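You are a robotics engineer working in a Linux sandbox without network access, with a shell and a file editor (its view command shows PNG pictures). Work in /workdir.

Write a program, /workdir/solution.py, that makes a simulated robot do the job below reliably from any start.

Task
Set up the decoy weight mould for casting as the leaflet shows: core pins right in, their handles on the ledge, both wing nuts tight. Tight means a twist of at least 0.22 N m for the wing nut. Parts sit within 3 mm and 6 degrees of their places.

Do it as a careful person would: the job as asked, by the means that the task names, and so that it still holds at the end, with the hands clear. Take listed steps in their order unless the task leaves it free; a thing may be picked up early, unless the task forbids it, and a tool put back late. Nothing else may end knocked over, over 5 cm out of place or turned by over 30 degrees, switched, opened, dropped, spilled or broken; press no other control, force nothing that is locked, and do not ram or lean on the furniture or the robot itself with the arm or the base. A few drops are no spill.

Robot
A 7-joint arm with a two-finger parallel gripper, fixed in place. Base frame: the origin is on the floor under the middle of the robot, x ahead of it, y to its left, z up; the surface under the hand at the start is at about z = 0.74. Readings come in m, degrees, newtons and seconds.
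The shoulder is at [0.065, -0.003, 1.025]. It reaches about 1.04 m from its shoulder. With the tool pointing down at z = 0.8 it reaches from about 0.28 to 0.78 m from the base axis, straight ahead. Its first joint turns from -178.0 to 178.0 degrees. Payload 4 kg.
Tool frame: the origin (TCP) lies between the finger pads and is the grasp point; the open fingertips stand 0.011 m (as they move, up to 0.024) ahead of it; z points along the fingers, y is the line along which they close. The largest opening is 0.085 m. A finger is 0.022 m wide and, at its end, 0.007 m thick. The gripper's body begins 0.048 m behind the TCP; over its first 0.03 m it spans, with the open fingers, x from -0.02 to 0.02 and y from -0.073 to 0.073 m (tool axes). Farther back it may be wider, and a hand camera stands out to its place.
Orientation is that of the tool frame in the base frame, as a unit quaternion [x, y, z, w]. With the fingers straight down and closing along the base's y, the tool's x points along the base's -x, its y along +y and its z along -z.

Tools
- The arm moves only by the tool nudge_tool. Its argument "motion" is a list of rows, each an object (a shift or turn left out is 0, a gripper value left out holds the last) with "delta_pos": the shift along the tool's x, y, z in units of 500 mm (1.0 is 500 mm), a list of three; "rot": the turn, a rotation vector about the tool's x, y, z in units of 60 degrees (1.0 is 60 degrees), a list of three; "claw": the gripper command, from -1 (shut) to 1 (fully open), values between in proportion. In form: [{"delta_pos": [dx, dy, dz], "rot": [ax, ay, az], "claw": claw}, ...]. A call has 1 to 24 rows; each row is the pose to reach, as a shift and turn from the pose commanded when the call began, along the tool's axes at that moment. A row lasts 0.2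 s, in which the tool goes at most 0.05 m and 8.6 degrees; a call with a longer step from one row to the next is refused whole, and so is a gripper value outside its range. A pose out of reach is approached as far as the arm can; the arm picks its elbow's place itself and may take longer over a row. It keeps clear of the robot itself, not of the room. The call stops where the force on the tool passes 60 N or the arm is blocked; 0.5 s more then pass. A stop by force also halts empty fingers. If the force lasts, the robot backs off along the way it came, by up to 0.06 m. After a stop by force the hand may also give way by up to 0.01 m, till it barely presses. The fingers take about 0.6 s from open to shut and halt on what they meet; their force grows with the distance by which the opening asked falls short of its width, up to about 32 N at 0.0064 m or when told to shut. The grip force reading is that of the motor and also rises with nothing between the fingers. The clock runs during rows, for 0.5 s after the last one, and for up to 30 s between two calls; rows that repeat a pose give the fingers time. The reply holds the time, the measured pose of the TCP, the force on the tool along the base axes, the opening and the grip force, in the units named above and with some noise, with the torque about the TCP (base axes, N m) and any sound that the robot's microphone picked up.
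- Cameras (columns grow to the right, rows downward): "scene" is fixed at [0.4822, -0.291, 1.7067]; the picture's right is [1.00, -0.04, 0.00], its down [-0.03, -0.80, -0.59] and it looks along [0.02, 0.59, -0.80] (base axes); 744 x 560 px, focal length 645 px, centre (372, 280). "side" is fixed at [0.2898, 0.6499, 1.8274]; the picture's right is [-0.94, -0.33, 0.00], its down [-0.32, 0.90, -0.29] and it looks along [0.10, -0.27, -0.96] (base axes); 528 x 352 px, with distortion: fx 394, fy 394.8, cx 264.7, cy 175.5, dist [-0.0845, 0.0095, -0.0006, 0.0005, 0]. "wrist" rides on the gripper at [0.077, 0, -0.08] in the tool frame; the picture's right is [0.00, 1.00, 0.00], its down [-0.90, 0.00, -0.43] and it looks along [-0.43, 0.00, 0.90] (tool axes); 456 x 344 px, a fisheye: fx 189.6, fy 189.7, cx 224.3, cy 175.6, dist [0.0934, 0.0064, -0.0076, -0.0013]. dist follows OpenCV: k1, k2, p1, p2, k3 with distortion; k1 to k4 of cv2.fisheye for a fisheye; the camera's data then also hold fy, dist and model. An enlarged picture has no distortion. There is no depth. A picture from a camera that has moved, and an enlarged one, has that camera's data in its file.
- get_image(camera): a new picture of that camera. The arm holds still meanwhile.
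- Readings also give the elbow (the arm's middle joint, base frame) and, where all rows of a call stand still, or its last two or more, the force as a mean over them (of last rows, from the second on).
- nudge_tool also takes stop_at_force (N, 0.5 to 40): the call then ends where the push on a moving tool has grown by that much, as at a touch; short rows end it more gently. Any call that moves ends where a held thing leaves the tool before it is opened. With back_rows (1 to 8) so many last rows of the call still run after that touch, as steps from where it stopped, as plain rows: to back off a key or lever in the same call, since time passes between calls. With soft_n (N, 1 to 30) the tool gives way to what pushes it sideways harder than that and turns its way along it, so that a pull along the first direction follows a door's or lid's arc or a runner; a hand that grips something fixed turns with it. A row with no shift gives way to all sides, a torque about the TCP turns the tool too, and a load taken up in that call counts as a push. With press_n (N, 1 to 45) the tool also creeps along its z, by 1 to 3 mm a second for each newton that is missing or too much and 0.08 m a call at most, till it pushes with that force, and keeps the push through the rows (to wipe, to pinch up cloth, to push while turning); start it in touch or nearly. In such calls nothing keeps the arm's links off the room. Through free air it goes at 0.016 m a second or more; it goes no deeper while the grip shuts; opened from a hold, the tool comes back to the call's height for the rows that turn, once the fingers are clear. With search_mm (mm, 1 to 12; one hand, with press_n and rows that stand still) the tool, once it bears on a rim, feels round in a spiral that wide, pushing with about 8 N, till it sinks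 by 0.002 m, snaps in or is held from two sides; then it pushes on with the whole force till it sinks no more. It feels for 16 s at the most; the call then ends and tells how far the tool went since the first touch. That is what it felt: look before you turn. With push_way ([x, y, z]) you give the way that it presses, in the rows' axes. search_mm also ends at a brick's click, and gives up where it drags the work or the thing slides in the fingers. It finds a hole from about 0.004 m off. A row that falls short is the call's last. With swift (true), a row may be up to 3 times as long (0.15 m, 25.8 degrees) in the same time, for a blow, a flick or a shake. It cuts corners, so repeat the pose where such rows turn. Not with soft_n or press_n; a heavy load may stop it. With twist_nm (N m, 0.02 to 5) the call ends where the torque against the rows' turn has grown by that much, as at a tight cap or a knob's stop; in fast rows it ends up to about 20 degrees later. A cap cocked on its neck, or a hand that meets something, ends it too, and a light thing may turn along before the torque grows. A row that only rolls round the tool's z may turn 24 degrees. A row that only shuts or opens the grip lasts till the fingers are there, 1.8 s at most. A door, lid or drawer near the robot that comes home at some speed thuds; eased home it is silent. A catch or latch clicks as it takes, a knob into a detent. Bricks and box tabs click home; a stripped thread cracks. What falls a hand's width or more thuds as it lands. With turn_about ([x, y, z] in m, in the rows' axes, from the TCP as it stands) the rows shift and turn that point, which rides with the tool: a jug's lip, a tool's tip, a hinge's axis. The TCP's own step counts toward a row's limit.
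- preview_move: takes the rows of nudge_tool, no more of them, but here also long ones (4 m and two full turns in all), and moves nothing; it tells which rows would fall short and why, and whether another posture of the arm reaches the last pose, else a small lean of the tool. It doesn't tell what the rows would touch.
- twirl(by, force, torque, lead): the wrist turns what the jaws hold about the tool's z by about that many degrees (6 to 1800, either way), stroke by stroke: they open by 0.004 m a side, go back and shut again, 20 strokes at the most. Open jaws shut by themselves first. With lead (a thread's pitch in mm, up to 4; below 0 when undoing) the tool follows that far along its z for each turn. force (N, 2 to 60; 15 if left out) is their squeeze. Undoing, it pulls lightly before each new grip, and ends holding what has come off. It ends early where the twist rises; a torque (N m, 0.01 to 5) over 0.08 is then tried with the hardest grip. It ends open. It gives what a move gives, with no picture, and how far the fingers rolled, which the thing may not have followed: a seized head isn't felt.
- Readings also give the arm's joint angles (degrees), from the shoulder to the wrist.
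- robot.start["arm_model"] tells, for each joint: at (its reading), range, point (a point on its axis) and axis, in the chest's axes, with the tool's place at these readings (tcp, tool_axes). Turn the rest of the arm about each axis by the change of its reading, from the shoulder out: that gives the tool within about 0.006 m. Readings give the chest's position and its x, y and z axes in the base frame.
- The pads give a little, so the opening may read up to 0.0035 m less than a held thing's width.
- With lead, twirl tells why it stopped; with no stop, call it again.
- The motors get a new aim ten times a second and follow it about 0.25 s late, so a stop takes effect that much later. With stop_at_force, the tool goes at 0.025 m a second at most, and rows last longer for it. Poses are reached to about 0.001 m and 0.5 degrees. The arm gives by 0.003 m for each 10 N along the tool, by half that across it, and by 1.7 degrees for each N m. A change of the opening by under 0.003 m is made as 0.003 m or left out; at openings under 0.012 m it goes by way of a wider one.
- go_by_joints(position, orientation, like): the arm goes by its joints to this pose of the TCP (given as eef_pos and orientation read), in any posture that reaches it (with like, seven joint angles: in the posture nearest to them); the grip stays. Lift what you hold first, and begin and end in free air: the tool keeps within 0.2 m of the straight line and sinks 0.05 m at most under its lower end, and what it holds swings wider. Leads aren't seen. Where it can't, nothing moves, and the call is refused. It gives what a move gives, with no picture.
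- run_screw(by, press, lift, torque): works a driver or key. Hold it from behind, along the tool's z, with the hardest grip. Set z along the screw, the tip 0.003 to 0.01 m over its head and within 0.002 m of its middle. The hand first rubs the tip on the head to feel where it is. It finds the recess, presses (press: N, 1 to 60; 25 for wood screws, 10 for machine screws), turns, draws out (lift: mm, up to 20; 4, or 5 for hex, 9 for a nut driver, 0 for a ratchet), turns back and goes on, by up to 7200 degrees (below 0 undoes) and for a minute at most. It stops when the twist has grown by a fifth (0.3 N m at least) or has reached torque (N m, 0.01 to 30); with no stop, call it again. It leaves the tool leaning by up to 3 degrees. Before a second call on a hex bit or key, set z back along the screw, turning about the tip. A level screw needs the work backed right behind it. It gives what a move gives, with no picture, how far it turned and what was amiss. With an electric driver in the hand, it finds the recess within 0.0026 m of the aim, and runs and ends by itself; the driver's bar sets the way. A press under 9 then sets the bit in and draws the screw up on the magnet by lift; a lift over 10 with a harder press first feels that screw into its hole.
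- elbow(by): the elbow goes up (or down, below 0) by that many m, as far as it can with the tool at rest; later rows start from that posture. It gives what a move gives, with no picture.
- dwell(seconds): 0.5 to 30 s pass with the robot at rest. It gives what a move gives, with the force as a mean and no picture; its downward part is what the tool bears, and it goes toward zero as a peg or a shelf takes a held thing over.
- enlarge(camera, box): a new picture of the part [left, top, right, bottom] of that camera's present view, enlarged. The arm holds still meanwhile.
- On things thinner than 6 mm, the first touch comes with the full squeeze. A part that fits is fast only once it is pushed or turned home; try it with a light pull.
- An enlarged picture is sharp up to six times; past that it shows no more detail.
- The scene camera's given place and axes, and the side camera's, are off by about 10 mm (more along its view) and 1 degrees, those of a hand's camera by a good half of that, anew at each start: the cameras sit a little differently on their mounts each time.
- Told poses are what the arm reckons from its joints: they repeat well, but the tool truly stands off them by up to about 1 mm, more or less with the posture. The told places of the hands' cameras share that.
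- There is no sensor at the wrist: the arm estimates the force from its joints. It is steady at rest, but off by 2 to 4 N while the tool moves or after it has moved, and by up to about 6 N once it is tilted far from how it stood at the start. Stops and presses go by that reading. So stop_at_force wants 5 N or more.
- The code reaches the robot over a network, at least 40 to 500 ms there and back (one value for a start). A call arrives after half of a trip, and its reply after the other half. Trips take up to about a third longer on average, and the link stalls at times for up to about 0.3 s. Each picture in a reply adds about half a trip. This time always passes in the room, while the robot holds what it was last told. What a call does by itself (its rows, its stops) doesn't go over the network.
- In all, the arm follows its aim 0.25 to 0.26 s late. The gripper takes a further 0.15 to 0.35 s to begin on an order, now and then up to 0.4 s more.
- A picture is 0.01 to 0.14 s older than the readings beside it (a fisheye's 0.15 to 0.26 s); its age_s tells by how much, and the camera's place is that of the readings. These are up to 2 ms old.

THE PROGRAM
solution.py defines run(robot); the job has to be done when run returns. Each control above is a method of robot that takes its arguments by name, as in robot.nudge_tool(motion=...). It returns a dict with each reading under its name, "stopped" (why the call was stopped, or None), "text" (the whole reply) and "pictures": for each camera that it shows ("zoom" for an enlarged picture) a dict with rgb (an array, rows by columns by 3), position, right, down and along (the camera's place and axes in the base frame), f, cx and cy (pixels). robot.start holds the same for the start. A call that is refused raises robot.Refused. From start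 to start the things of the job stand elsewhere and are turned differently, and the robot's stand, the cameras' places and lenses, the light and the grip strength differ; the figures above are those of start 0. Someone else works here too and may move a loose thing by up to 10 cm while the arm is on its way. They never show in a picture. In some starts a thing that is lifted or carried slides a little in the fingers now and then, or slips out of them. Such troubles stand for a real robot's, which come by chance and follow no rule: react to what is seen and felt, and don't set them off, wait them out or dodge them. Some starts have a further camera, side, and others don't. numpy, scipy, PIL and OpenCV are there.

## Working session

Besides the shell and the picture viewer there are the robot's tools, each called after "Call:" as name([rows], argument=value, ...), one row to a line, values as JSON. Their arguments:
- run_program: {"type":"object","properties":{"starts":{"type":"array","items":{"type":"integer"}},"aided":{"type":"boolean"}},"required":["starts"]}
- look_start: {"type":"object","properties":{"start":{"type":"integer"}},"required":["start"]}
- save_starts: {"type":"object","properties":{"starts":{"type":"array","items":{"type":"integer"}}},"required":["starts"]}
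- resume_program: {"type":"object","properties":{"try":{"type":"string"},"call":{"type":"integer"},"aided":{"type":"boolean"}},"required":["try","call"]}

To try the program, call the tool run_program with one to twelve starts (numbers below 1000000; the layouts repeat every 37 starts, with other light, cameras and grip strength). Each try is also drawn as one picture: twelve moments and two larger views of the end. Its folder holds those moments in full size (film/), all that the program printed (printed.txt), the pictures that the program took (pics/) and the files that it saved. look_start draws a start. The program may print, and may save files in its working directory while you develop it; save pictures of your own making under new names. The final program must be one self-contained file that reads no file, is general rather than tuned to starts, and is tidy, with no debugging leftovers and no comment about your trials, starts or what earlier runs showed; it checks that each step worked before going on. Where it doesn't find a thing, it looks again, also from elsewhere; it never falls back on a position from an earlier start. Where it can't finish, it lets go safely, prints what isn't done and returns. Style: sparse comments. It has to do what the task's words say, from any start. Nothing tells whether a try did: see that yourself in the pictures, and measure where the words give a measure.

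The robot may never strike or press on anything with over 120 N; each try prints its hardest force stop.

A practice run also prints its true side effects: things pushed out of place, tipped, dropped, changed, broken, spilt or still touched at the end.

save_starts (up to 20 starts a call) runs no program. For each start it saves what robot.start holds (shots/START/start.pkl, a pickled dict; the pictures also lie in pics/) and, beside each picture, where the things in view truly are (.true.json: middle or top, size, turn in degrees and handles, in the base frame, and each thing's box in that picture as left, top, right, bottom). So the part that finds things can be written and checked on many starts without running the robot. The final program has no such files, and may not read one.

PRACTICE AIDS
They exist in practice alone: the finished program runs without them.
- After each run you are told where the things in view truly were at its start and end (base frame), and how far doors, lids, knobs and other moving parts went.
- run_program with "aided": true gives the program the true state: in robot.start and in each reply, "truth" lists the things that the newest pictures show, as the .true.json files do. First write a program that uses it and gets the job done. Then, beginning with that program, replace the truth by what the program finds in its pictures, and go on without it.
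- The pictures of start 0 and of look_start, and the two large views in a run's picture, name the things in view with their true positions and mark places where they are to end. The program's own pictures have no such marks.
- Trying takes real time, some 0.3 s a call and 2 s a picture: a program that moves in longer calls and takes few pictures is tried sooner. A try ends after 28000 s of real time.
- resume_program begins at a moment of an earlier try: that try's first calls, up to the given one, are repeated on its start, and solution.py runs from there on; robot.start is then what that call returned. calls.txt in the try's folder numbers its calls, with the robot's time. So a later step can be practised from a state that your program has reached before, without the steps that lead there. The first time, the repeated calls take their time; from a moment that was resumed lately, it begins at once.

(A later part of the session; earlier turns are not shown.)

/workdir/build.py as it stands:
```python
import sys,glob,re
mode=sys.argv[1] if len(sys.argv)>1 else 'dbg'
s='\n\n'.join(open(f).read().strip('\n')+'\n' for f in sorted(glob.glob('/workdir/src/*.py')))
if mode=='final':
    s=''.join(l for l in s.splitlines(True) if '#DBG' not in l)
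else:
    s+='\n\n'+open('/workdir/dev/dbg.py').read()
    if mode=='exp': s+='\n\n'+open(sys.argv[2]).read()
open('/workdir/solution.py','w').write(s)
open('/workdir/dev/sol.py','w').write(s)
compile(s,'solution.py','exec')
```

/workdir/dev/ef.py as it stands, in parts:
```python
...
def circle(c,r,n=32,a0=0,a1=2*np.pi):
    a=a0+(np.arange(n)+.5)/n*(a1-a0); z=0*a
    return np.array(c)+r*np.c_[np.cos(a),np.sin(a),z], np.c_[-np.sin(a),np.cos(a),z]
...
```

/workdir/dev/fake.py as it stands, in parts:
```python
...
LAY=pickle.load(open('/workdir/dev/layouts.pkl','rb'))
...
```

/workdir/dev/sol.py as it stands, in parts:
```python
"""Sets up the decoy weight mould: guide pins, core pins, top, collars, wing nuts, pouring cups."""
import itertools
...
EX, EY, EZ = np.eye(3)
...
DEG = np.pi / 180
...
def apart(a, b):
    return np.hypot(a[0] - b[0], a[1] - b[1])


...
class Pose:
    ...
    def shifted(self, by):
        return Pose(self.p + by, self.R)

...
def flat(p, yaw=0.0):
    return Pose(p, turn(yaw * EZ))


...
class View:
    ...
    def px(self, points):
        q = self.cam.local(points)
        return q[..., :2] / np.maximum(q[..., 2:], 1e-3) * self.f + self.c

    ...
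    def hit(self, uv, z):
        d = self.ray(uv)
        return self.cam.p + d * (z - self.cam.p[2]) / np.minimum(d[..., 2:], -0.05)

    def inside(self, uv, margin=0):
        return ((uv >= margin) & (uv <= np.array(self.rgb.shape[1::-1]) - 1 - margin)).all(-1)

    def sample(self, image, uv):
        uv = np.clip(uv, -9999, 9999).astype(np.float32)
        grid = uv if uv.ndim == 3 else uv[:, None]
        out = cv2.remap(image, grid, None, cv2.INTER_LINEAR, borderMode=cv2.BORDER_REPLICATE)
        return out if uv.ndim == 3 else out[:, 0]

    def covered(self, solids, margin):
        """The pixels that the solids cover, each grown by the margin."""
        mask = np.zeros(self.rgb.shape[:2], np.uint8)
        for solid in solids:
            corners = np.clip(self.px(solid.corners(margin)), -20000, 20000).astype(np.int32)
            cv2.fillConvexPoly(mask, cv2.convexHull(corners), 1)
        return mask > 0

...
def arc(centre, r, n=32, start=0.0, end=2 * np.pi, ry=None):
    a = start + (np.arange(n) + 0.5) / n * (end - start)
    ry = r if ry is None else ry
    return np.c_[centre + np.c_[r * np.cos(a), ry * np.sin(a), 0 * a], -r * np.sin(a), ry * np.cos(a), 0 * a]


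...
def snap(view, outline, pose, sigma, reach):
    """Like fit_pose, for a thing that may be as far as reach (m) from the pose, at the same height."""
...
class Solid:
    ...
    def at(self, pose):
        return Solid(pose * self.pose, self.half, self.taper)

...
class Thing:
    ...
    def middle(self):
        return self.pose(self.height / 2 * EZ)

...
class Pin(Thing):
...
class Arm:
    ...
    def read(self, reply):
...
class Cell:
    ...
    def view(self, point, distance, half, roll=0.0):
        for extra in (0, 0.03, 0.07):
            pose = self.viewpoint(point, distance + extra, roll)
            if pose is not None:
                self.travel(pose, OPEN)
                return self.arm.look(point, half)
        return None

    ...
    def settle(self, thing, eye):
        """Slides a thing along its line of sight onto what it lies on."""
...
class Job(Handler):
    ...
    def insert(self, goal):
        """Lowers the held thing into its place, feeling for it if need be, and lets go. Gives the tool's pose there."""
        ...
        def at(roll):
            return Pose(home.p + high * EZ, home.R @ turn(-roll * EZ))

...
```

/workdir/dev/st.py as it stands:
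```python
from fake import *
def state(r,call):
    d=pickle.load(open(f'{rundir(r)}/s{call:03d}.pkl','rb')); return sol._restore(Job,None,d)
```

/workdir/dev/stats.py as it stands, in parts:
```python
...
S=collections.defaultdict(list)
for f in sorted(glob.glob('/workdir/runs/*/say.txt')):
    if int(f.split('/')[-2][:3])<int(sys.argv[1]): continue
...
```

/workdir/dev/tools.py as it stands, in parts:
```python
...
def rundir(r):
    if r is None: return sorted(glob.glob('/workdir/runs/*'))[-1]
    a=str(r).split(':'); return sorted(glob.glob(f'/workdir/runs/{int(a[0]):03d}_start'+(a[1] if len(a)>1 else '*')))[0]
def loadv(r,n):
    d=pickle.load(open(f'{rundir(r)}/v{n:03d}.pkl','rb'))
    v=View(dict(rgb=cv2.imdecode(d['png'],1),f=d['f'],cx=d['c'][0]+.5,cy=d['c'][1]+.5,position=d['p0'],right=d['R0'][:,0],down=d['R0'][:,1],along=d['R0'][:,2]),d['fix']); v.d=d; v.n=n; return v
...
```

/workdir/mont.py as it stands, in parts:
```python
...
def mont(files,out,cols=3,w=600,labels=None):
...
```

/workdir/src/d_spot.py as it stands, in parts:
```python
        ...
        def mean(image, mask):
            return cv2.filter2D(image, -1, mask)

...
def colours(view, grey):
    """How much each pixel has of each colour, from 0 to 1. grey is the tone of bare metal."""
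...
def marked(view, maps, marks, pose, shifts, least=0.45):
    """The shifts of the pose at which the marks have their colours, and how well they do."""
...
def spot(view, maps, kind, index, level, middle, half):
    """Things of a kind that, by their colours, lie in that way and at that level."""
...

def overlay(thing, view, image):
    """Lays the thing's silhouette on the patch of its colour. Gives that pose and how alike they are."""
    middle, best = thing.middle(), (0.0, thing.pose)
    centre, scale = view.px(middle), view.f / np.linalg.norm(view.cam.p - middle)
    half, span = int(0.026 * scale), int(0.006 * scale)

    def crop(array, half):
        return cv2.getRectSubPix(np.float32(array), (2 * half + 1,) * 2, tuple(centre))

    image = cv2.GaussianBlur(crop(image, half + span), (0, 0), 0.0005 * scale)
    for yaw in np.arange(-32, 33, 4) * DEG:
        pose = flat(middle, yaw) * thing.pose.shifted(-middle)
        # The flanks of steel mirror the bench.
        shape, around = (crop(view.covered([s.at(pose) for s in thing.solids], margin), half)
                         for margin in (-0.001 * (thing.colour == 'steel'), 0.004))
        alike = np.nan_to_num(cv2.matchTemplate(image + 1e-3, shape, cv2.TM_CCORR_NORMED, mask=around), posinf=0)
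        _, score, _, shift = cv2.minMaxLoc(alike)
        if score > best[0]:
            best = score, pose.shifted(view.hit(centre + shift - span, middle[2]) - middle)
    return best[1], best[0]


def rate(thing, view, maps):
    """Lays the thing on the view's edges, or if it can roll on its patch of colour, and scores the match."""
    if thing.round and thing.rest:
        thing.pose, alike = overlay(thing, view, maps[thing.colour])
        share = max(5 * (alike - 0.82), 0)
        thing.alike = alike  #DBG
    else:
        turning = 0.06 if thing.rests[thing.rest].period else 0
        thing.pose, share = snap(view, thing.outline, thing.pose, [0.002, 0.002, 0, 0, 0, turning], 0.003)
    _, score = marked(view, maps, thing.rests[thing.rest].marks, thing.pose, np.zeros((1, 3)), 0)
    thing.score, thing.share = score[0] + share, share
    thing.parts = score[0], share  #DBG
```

View /workdir/m1.png

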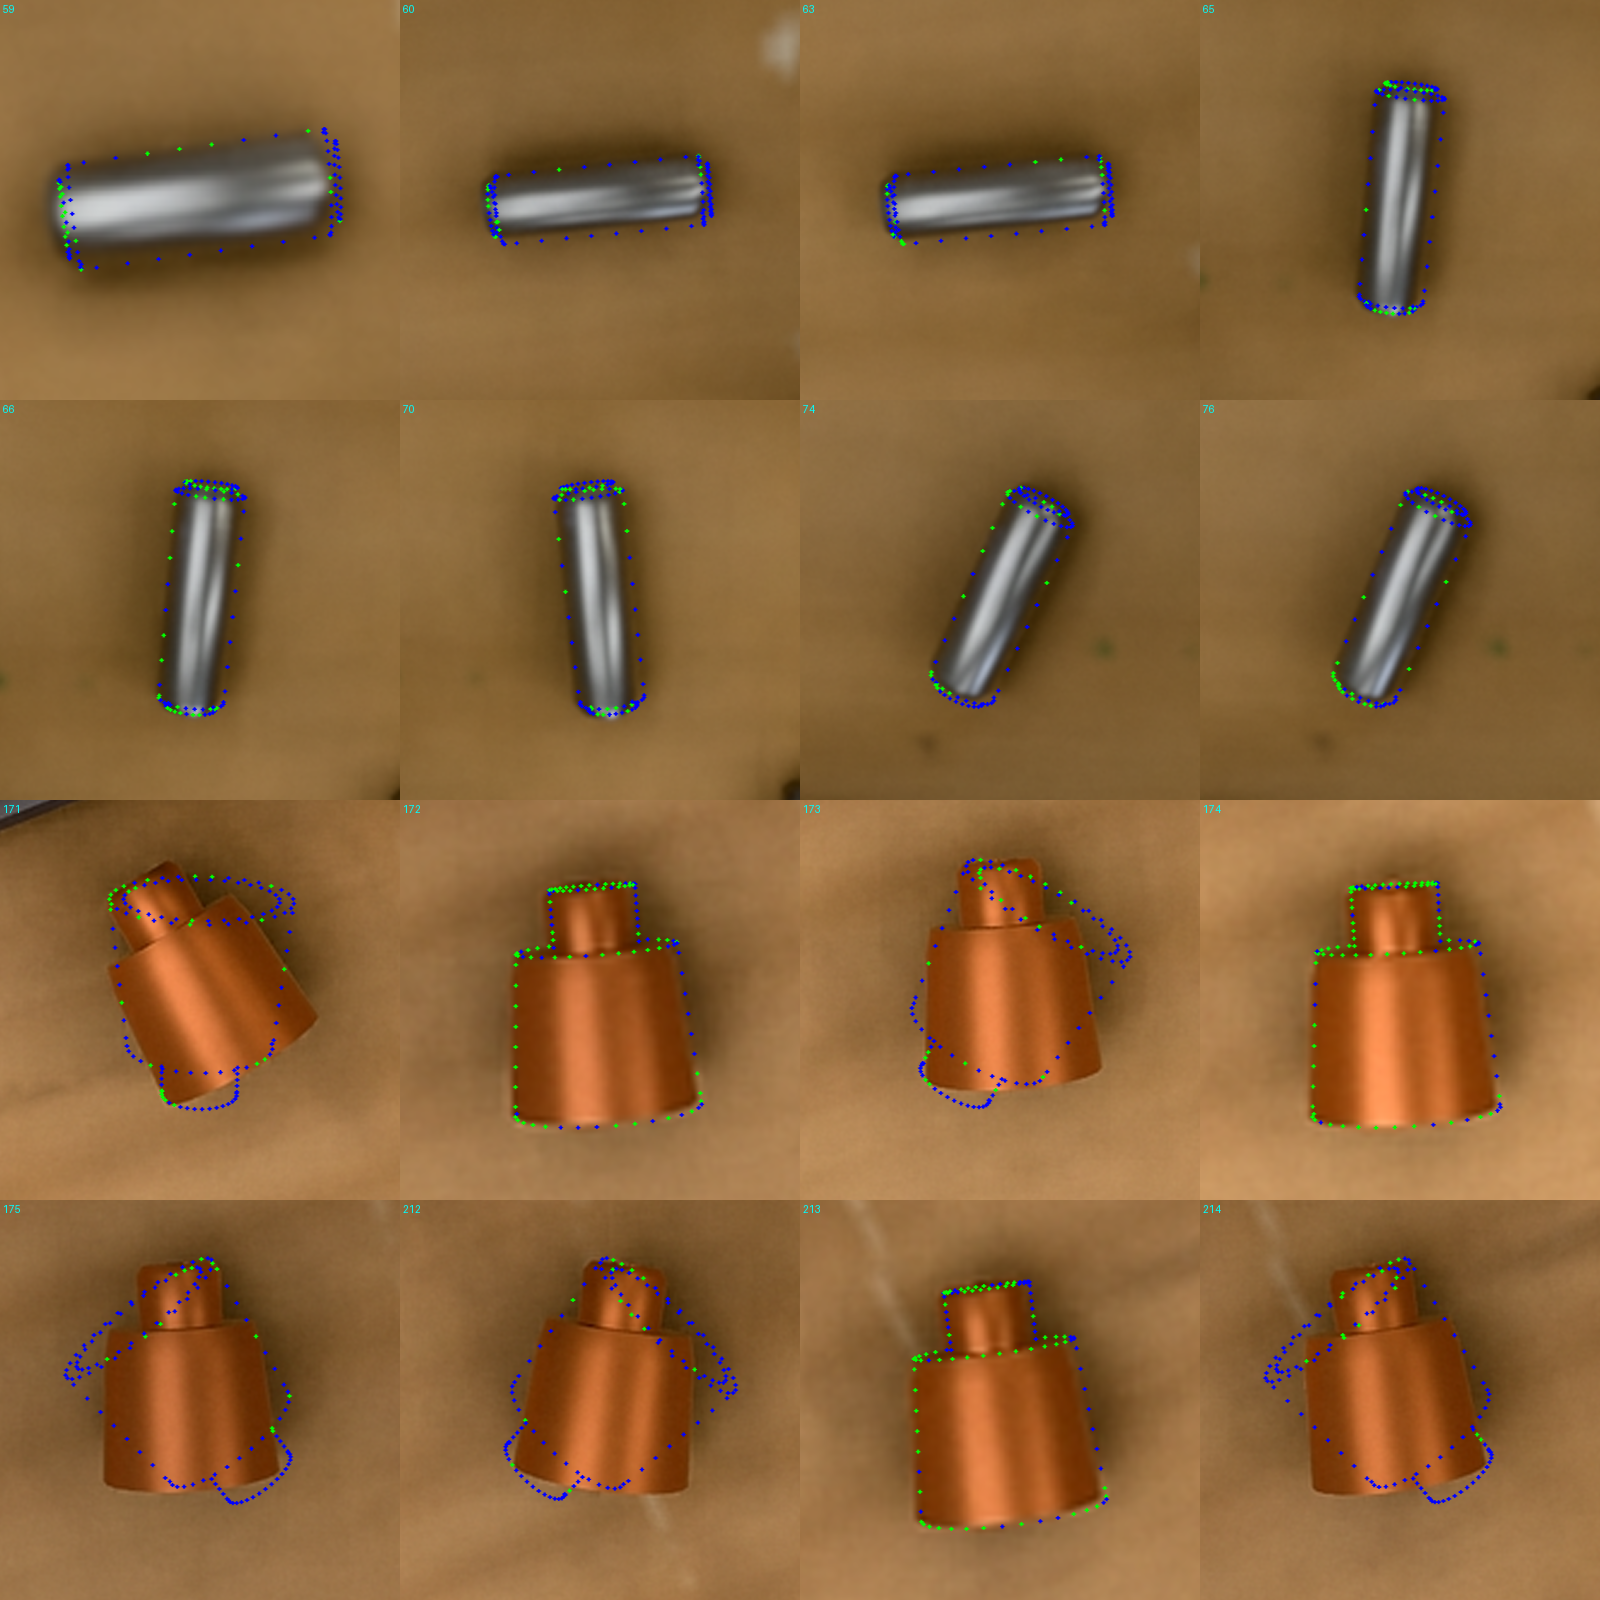

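```bash
cd /workdir; python3 - <<'EOF'
p='src/d_spot.py'; s=open(p).read()
s=s.replace("for yaw in np.arange(-32, 33, 4) * DEG:","for yaw in np.arange(0, thing.rests[thing.rest].period, 6) * DEG:")
open(p,'w').write(s)
EOF
python3 build.py; cd dev; cat > t_ly3.py <<'EOF'
from st import *
import re,multiprocessing as mp
def scans(run):
    return [int(m) for m in re.findall(r'\] scan (\d+)',open(rundir(run)+'/say.txt').read())]
def one(a):
    run,n=a; c=state(run,int(sorted(glob.glob(rundir(run)+'/s[0-9]*.pkl'))[0][-7:-4])); v=loadv(run,n); maps=colours(v,c.grey); out=[]
    for kind in (Pin,Cup):
        U=spot(v,maps,kind,0,c.bench,v.d['point'],1.4*v.d['half'])
        for t in U: c.settle(t,v.cam.p); rate(t,v,maps)
        for t in spot(v,maps,kind,1,c.bench,v.d['point'],1.4*v.d['half']):
            around=v.px(arc(t.middle(),1.3*kind.size+.012,24)[:,:3]); around=around[v.inside(around)]
            if len(around)<8 or v.sample(maps['wood'],around).mean()<=.4: continue
            rate(t,v,maps)
            if t.score>1.1: out.append((run,n,kind.__name__,round(t.parts[0],2),round(t.alike,3),round(max([u.score for u in U if apart(u.middle(),t.middle())<.02]+[0]),2),v.d['half'],v.px(t.middle())))
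    return out
if __name__=='__main__':
    jobs=[(r,n) for r in ('20:3','20:1','19:8','19:9','19:0','19:13') for n in scans(r)]
    R=sum(mp.Pool(2).map(one,jobs),[]); pickle.dump(R,open('/tmp/ly.pkl','wb')); print(len(jobs),len(R))
EOF
time python3 t_ly3.py; python3 - <<'EOF'
import sys; sys.path.insert(0,'/workdir/dev')
from st import *
R=pickle.load(open('/tmp/ly.pkl','rb'))
for k,f in (('Pin','m1'),('Cup','m2')):
    S=sorted([r for r in R if r[2]==k],key=lambda r:-r[4]); print(k,len(S))
    S=S[::len(S)//100+1]
    ims=[]
    for r in S:
        v=loadv(r[0],r[1]); h=int(.03/r[6]*228); ims.append(cv2.resize(cv2.getRectSubPix(v.rgb,(2*h,2*h),tuple(r[7])),(140,140)))
    mont.mont(ims,f'/workdir/{f}.png',12,140,labels=['%.2f %.3f %.2f'%r[3:6] for r in S])
EOF
```

```text
Still running in the background as job /tmp/bash_jobs.1000/e85b3cc26fc9 (pid 4936).
```

View /workdir/m1.png

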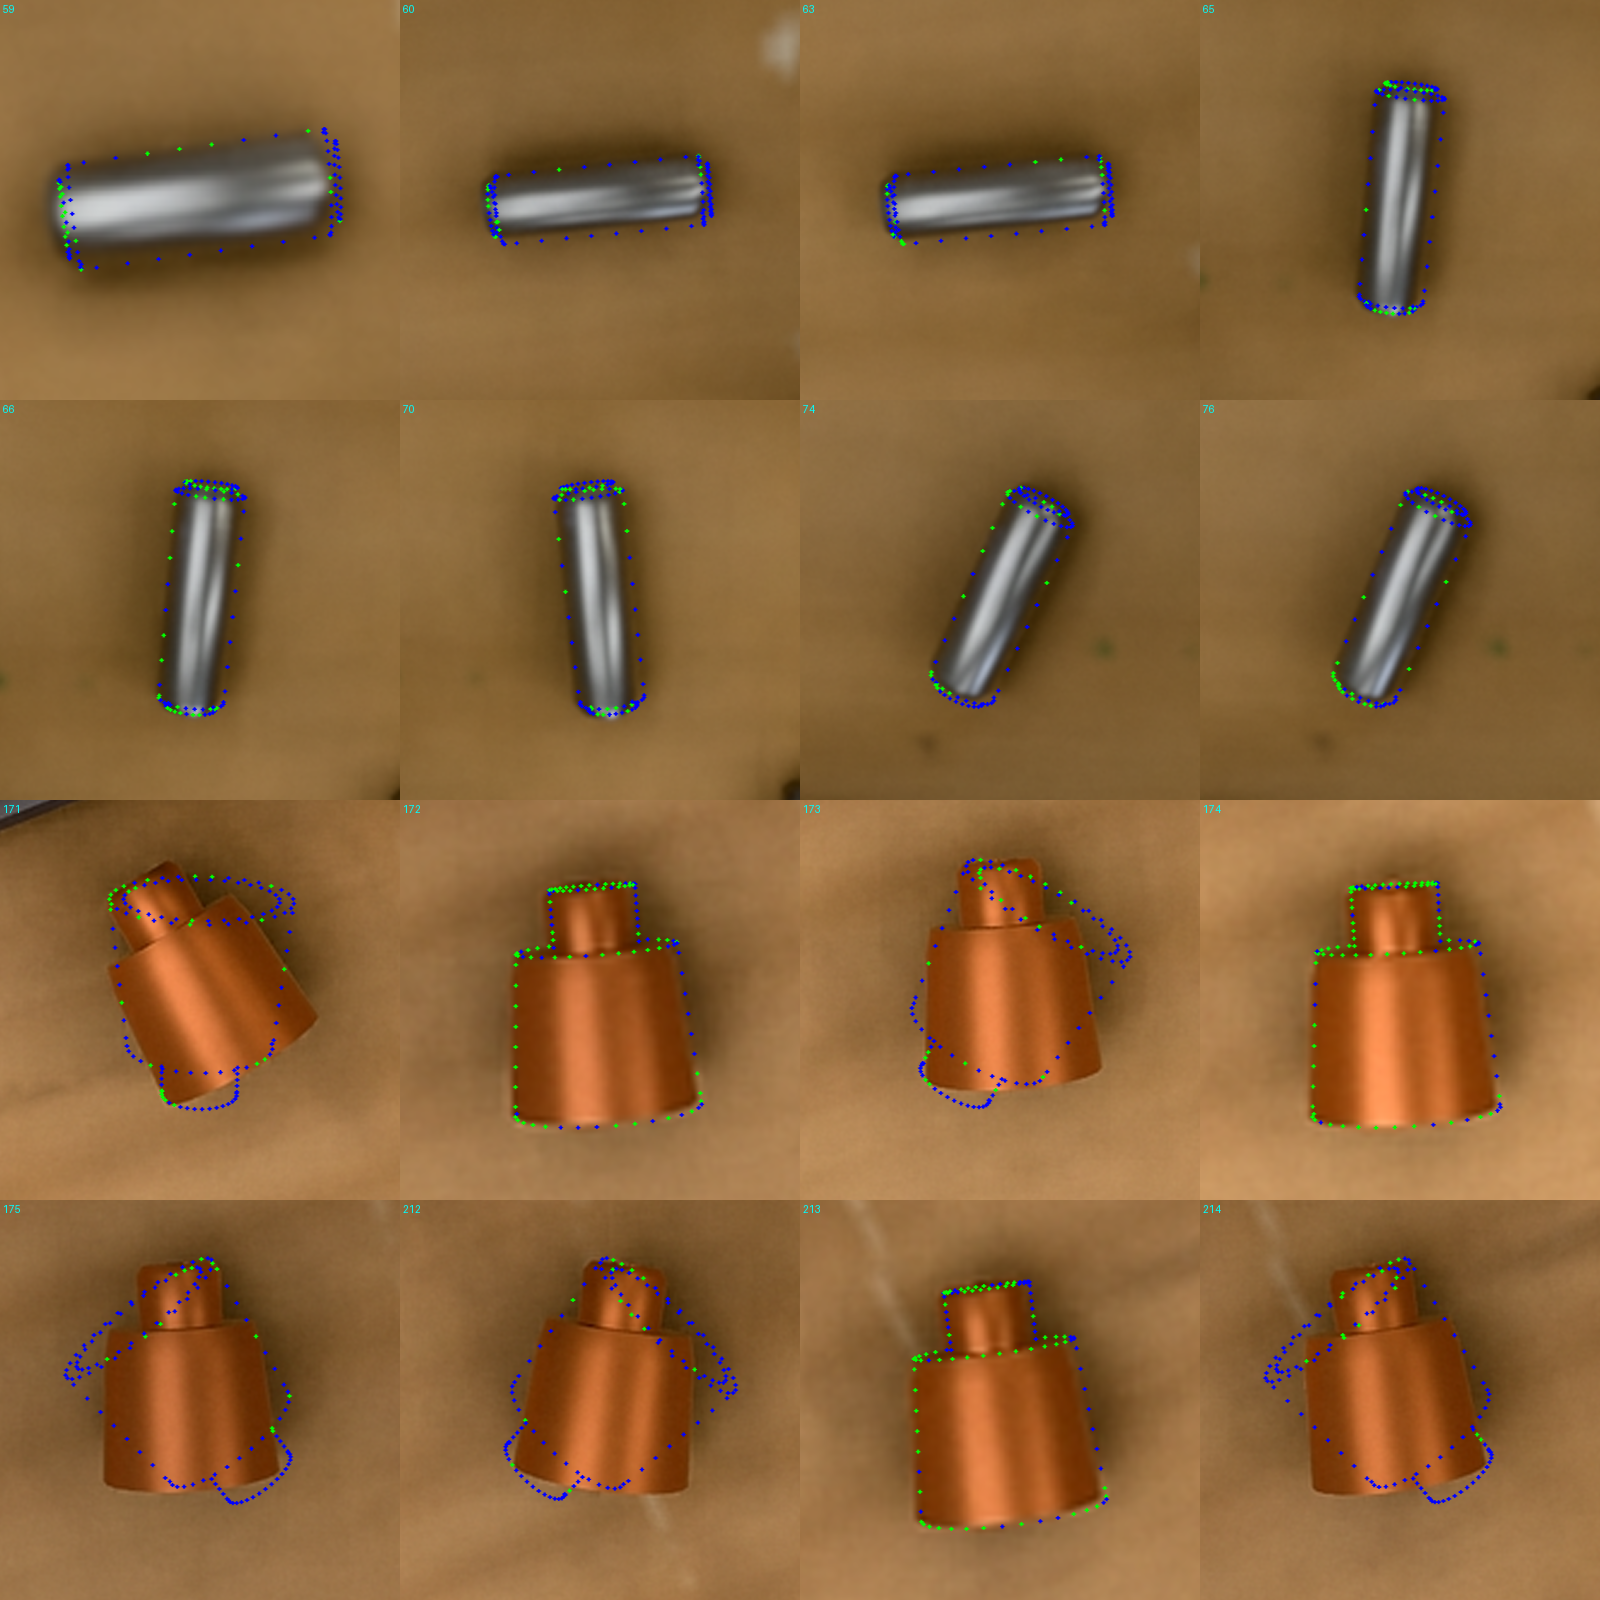

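View /workdir/m2.png

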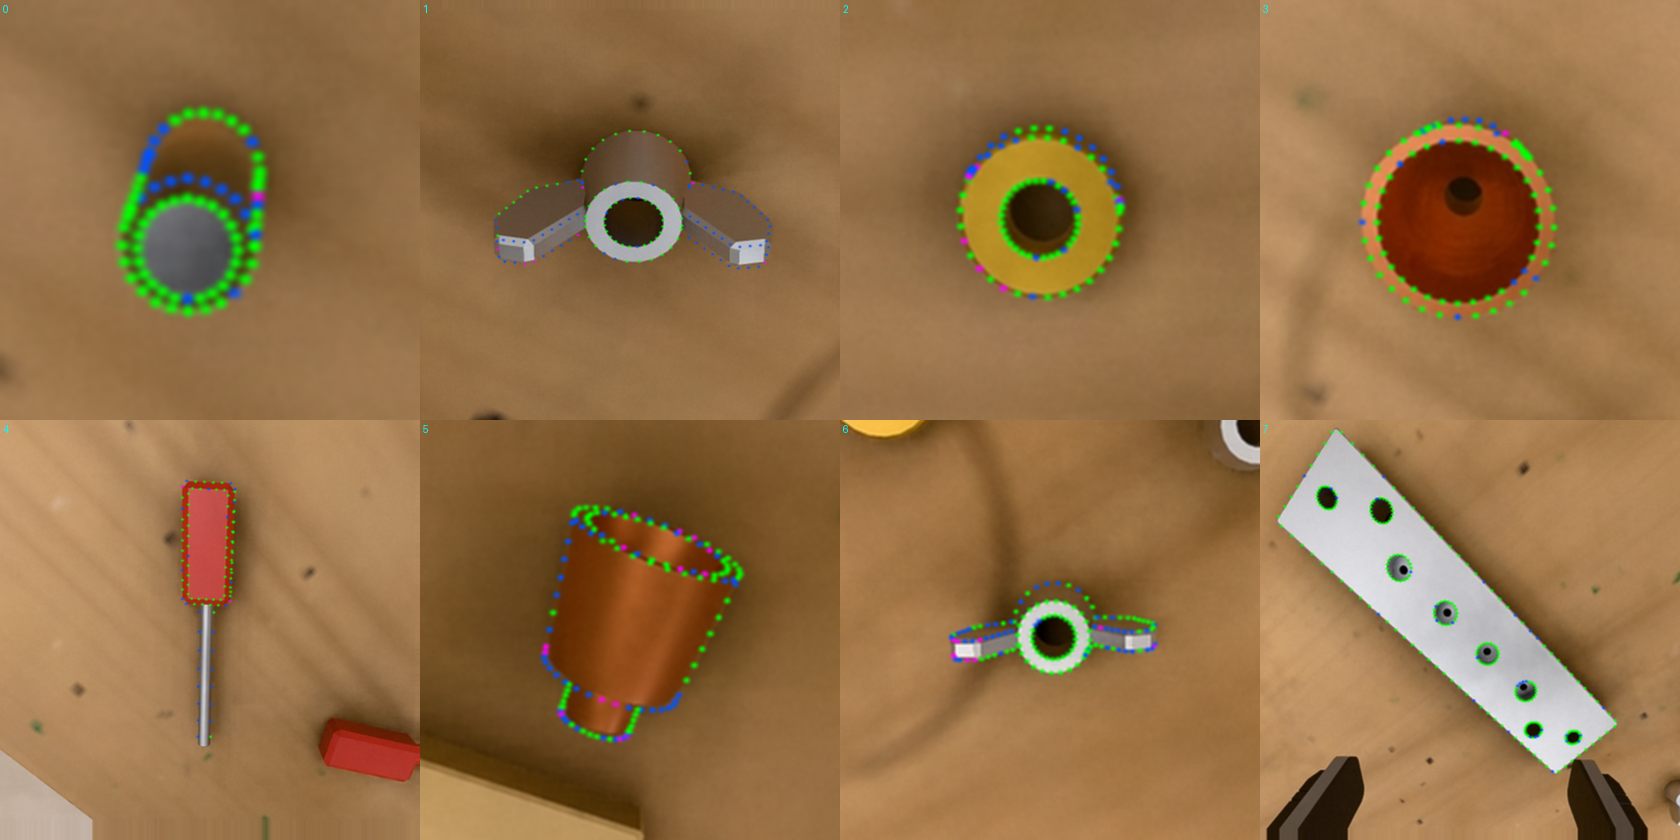

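```bash
cat /tmp/bash_jobs.1000/e85b3cc26fc9/stdout /tmp/bash_jobs.1000/e85b3cc26fc9/stderr; ps aux --sort=-%cpu | head -5 | cut -c1-150; cd /workdir; for r in 020_start3 020_start1 019_start8 019_start9 019_start0 019_start13; do grep -c "] scan" runs/$r/say.txt; done
```

```text
USER       PID %CPU %MEM    VSZ   RSS TTY      STAT START   TIME COMMAND
root      4837  0.8  0.0      0     0 ?        I    03:07   0:10 [kdamond.0]
72
86
29
1389
55
31
```

```bash
kill -- -$(cat /tmp/bash_jobs.1000/e85b3cc26fc9/pid); cd /workdir/dev; sed -i "s/for n in scans(r)\]/for n in scans(r)[:90 if r[:2]=='20' else 30]]/" t_ly3.py; cat > t_ly4.py <<'EOF'
from st import *
R=pickle.load(open('/tmp/ly.pkl','rb'))
for k,f in (('Pin','m1'),('Cup','m2')):
    S=sorted([r for r in R if r[2]==k],key=lambda r:-r[4]); print(k,len(S))
    S=S[::len(S)//84+1]
    ims=[]
    for r in S:
        v=loadv(r[0],r[1]); h=int(.03/r[6]*228); ims.append(cv2.resize(cv2.getRectSubPix(v.rgb,(2*h,2*h),tuple(r[7])),(125,125)))
    mont.mont(ims,f'/workdir/{f}.png',12,125,labels=['%.2f %.3f %.2f'%r[3:6] for r in S])
EOF
time timeout 560 python3 t_ly3.py && python3 t_ly4.py
```

```text
277 206
Pin 45
Cup 161bash: kill: (-4936) - No such process

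real	2m47.375s
user	5m15.928s
sys	0m4.975s
```

View /workdir/m1.png

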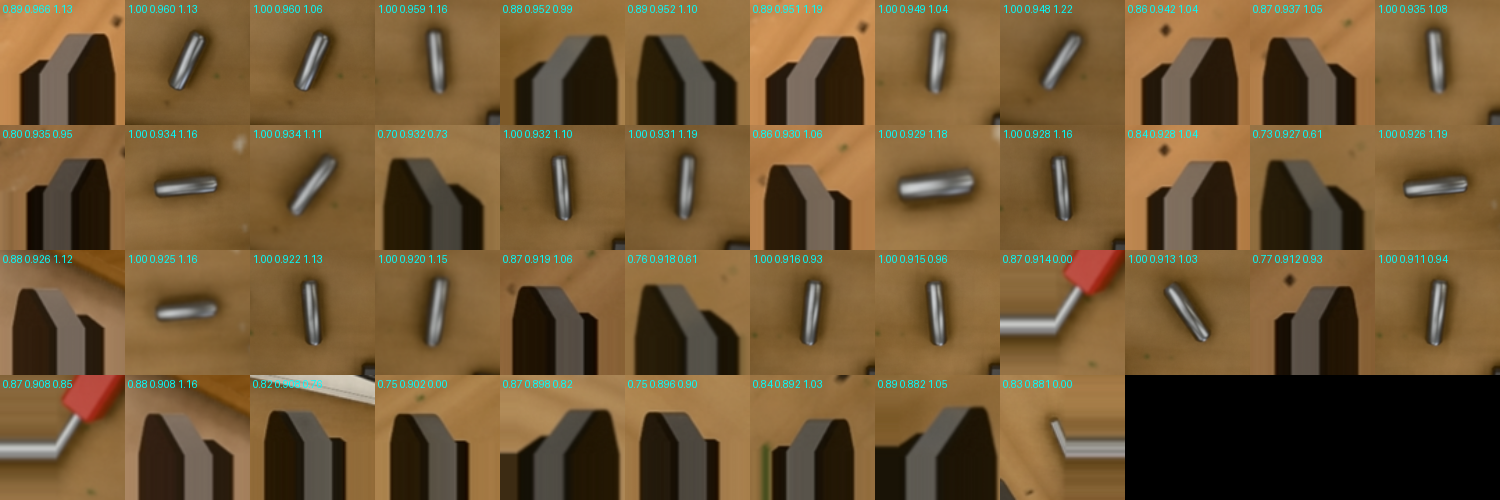

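View /workdir/m2.png

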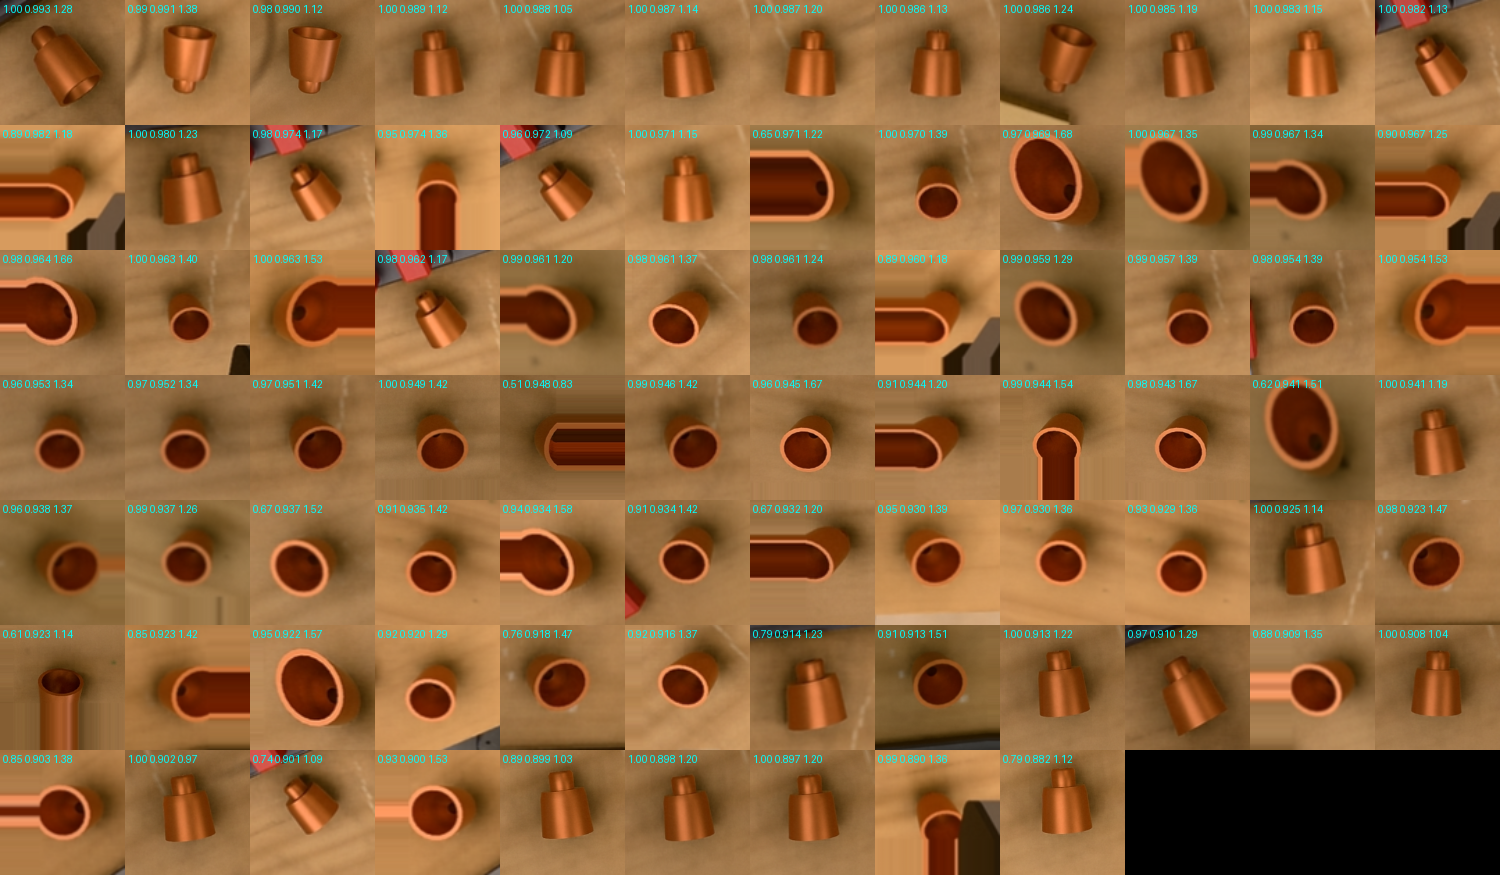

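```bash
cd /workdir; python3 - <<'EOF'
p='src/d_spot.py'; s=open(p).read()
old=s[s.index('def overlay(thing'):]
new='''def overlay(thing, view, image):
    """Lays the thing's silhouette on the patch of its colour. Gives that pose and how alike they are."""
    middle, best = thing.middle(), (0.0, thing.pose)
    centre, scale = view.px(middle), view.f / np.linalg.norm(view.cam.p - middle)
    half, span = int(0.026 * scale), int(0.011 * scale)

    def crop(array, half):
        return cv2.warpAffine(np.float32(array), np.c_[np.eye(2), half - centre], (2 * half + 1,) * 2)

    image = cv2.GaussianBlur(crop(image, half + span), (0, 0), 0.0005 * scale) + 1e-3
    for yaw in np.arange(0, thing.rests[thing.rest].period, 6) * DEG:
        pose = flat(middle, yaw) * thing.pose.shifted(-middle)
        # The flanks of steel mirror the bench.
        shape, around = (crop(view.covered([solid.at(pose) for solid in thing.solids], margin), half)
                         for margin in (-0.001 * (thing.colour == 'steel'), 0.004))
        alike = cv2.matchTemplate(image, shape, cv2.TM_CCORR_NORMED, mask=around)
        _, score, _, shift = cv2.minMaxLoc(np.nan_to_num(alike, posinf=0))
        if score > best[0]:
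            best = score, pose.shifted(view.hit(centre + shift - span, middle[2]) - middle)
    return best[1], best[0]


def rate(thing, view, maps):
    """Lays the thing on the view's edges and scores it by edges and colours."""
    if thing.round and thing.rest:
        thing.pose, alike = overlay(thing, view, maps[thing.colour])
    if isinstance(thing, Pin) and thing.rest:
        # Its streaks of light drown its edges.
        thing.share = max(5 * (alike - 0.82), 0)
    else:
        turning = 0.06 if thing.rests[thing.rest].period else 0
        thing.pose, thing.share = snap(view, thing.outline, thing.pose, [0.002, 0.002, 0, 0, 0, turning], 0.003)
    _, score = marked(view, maps, thing.rests[thing.rest].marks, thing.pose, np.zeros((1, 3)), 0)
    thing.score = score[0] + thing.share
    thing.parts = score[0], thing.share  #DBG
'''
open(p,'w').write(s.replace(old,new))
EOF
python3 build.py; cd dev; python3 t_ly.py 704 | cut -c1-110
cat > t_pin.py <<'EOF'
from st import *
import re,multiprocessing as mp
def one(run):
    try: c=state(run,int(sorted(glob.glob(rundir(run)+'/s[0-9]*.pkl'))[0][-7:-4]))
    except Exception as e: return []
    lay=LAY[int(run.split(':')[1])%37]; out=[]
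    txt=open(rundir(run)+'/say.txt').read().split('gripped')[0]
    for n in [int(m) for m in re.findall(r'\] scan (\d+)',txt)]:
        v=loadv(run,n); P=[np.array(u['centre']) for u in lay['things'] if u['name']=='guide pin']
        P=[p for p in P if v.inside(v.px(p+.016*EZ),12)]
        if not P: continue
        maps=colours(v,c.grey); U=spot(v,maps,Pin,0,c.bench,v.d['point'],1.4*v.d['half'])
        for t in U: c.settle(t,v.cam.p); rate(t,v,maps)
        for p in P:
            t=max([t for t in U if apart(t.middle(),p)<.008],key=lambda t:t.score,default=None)
            h=int(.018*v.f/np.linalg.norm(v.cam.p-p)); S=125/(2*h); u=v.px(p+.008*EZ); M=np.c_[np.eye(2)*S,62-S*u]
            im=cv2.warpAffine(v.rgb,M,(125,125),flags=cv2.INTER_CUBIC); g=cv2.warpAffine(maps['grey'],M,(125,125))
            g=cv2.cvtColor((g*255).astype(np.uint8),cv2.COLOR_GRAY2RGB)
            if t:
                for col,pts in Pin.rests[0].marks:
                    for q in v.px(t.pose(pts[:,:3])): cv2.circle(g,tuple((q*S+M[:,2]).astype(int)),1,(255,0,0) if col[0]=='-' else (0,200,0),-1)
            out.append((t.score if t else 0,'%s %d %s'%(run,n,'%.2f %.2f'%t.parts if t else '-'),np.vstack([im,g]),v.d['half']))
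    return out
if __name__=='__main__':
    runs=[('%d:%s'%(int(d.split('/')[-1][:3]),d.split('start')[-1])) for d in sorted(glob.glob('/workdir/runs/*')) if glob.glob(d+'/s[0-9]*.pkl') and glob.glob(d+'/v007.pkl')]
    R=sorted(sum(mp.Pool(2).map(one,runs),[]),key=lambda r:r[0]); print(runs,len(R))
    for h in (.15,.075): print(h,np.round(np.percentile([r[0] for r in R if r[3]==h],[0,10,25,50,75,100]),2))
    R=R[:48]
    for r in R: cv2.putText(r[2],r[1],(0,10),0,.36,(0,255,255))
    cv2.imwrite('/workdir/m1.png',np.vstack([np.hstack([r[2] for r in R[i:i+12]]) for i in range(0,48,12)])[...,::-1])
EOF
python3 t_pin.py
```

```text
59 [([1.0, 0.55], [0.622, 0.4486, 0.7449], 137), ([0.33, 0.32], [0.6428, 0.2999, 0.7524], 132), ([0.63, 0.0], 
60 [([1.0, 0.57], [0.6216, 0.4481, 0.7449], 134), ([0.87, 0.0], [0.6171, 0.4527, 0.7449], 136), ([0.33, 0.0], 
63 [([1.0, 0.53], [0.6119, 0.4389, 0.7449], 134), ([0.86, 0.0], [0.6071, 0.4435, 0.7449], 136), ([0.33, 0.0], 
65 [([1.0, 0.48], [0.5096, 0.4807, 0.7449], 40), ([0.98, 0.03], [0.5122, 0.4831, 0.7449], 36), ([0.6, 0.0], [0
66 [([1.0, 0.45], [0.5095, 0.4809, 0.7449], 41), ([0.99, 0.05], [0.5122, 0.4832, 0.7449], 44), ([0.6, 0.0], [0
70 [([1.0, 0.48], [0.5098, 0.479, 0.7449], 52), ([0.99, 0.1], [0.5117, 0.4814, 0.7449], 52), ([0.6, 0.0], [0.5
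74 [([1.0, 0.7], [0.4733, 0.5086, 0.7449], 17), ([1.0, 0.51], [0.5103, 0.4783, 0.7449], 52), ([1.0, 0.25], [0.
76 [([1.0, 0.7], [0.4739, 0.5078, 0.7449], 18), ([1.0, 0.56], [0.5103, 0.4781, 0.7449], 52), ([0.97, 0.01], [0
171 [([1.0, 0.61], [0.531, 0.2189, 0.7515], -125), ([1.0, 0.58], [0.531, 0.2189, 0.7515], -125)]
172 [([1.0, 0.75], [0.481, 0.1824, 0.7515], -152), ([1.0, 0.69], [0.481, 0.1824, 0.7515], -152)]
173 [([1.0, 0.63], [0.4812, 0.1826, 0.7515], -151), ([1.0, 0.57], [0.4812, 0.1826, 0.7515], -151)]
174 [([1.0, 0.76], [0.4831, 0.1815, 0.7515], -152), ([1.0, 0.74], [0.4832, 0.1815, 0.7515], -153)]
175 [([1.0, 0.6], [0.4832, 0.1815, 0.7515], -153), ([1.0, 0.6], [0.4832, 0.1815, 0.7515], -153)]
212 [([1.0, 0.57], [0.5367, 0.1803, 0.7515], -166), ([0.89, 0.19], [0.5321, 0.1798, 0.7515], -19)]
213 [([1.0, 0.75], [0.5143, 0.1513, 0.7515], -153), ([1.0, 0.71], [0.5143, 0.1513, 0.7515], -153)]
214 [([1.0, 0.51], [0.5144, 0.1518, 0.7515], -153), ([0.92, 0.23], [0.5104, 0.1493, 0.7515], 57)]
['9:5', '10:5', '16:5', '16:8', '17:0', '17:13', '17:17', '17:2', '17:8', '17:9', '19:0', '19:13', '19:8', '19:9', '20:1', '20:3'] 71
0.15 [1.1  1.32 1.46 1.53 1.59 1.78]
0.075 [1.44 1.48 1.52 1.63 1.66 1.73]
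```

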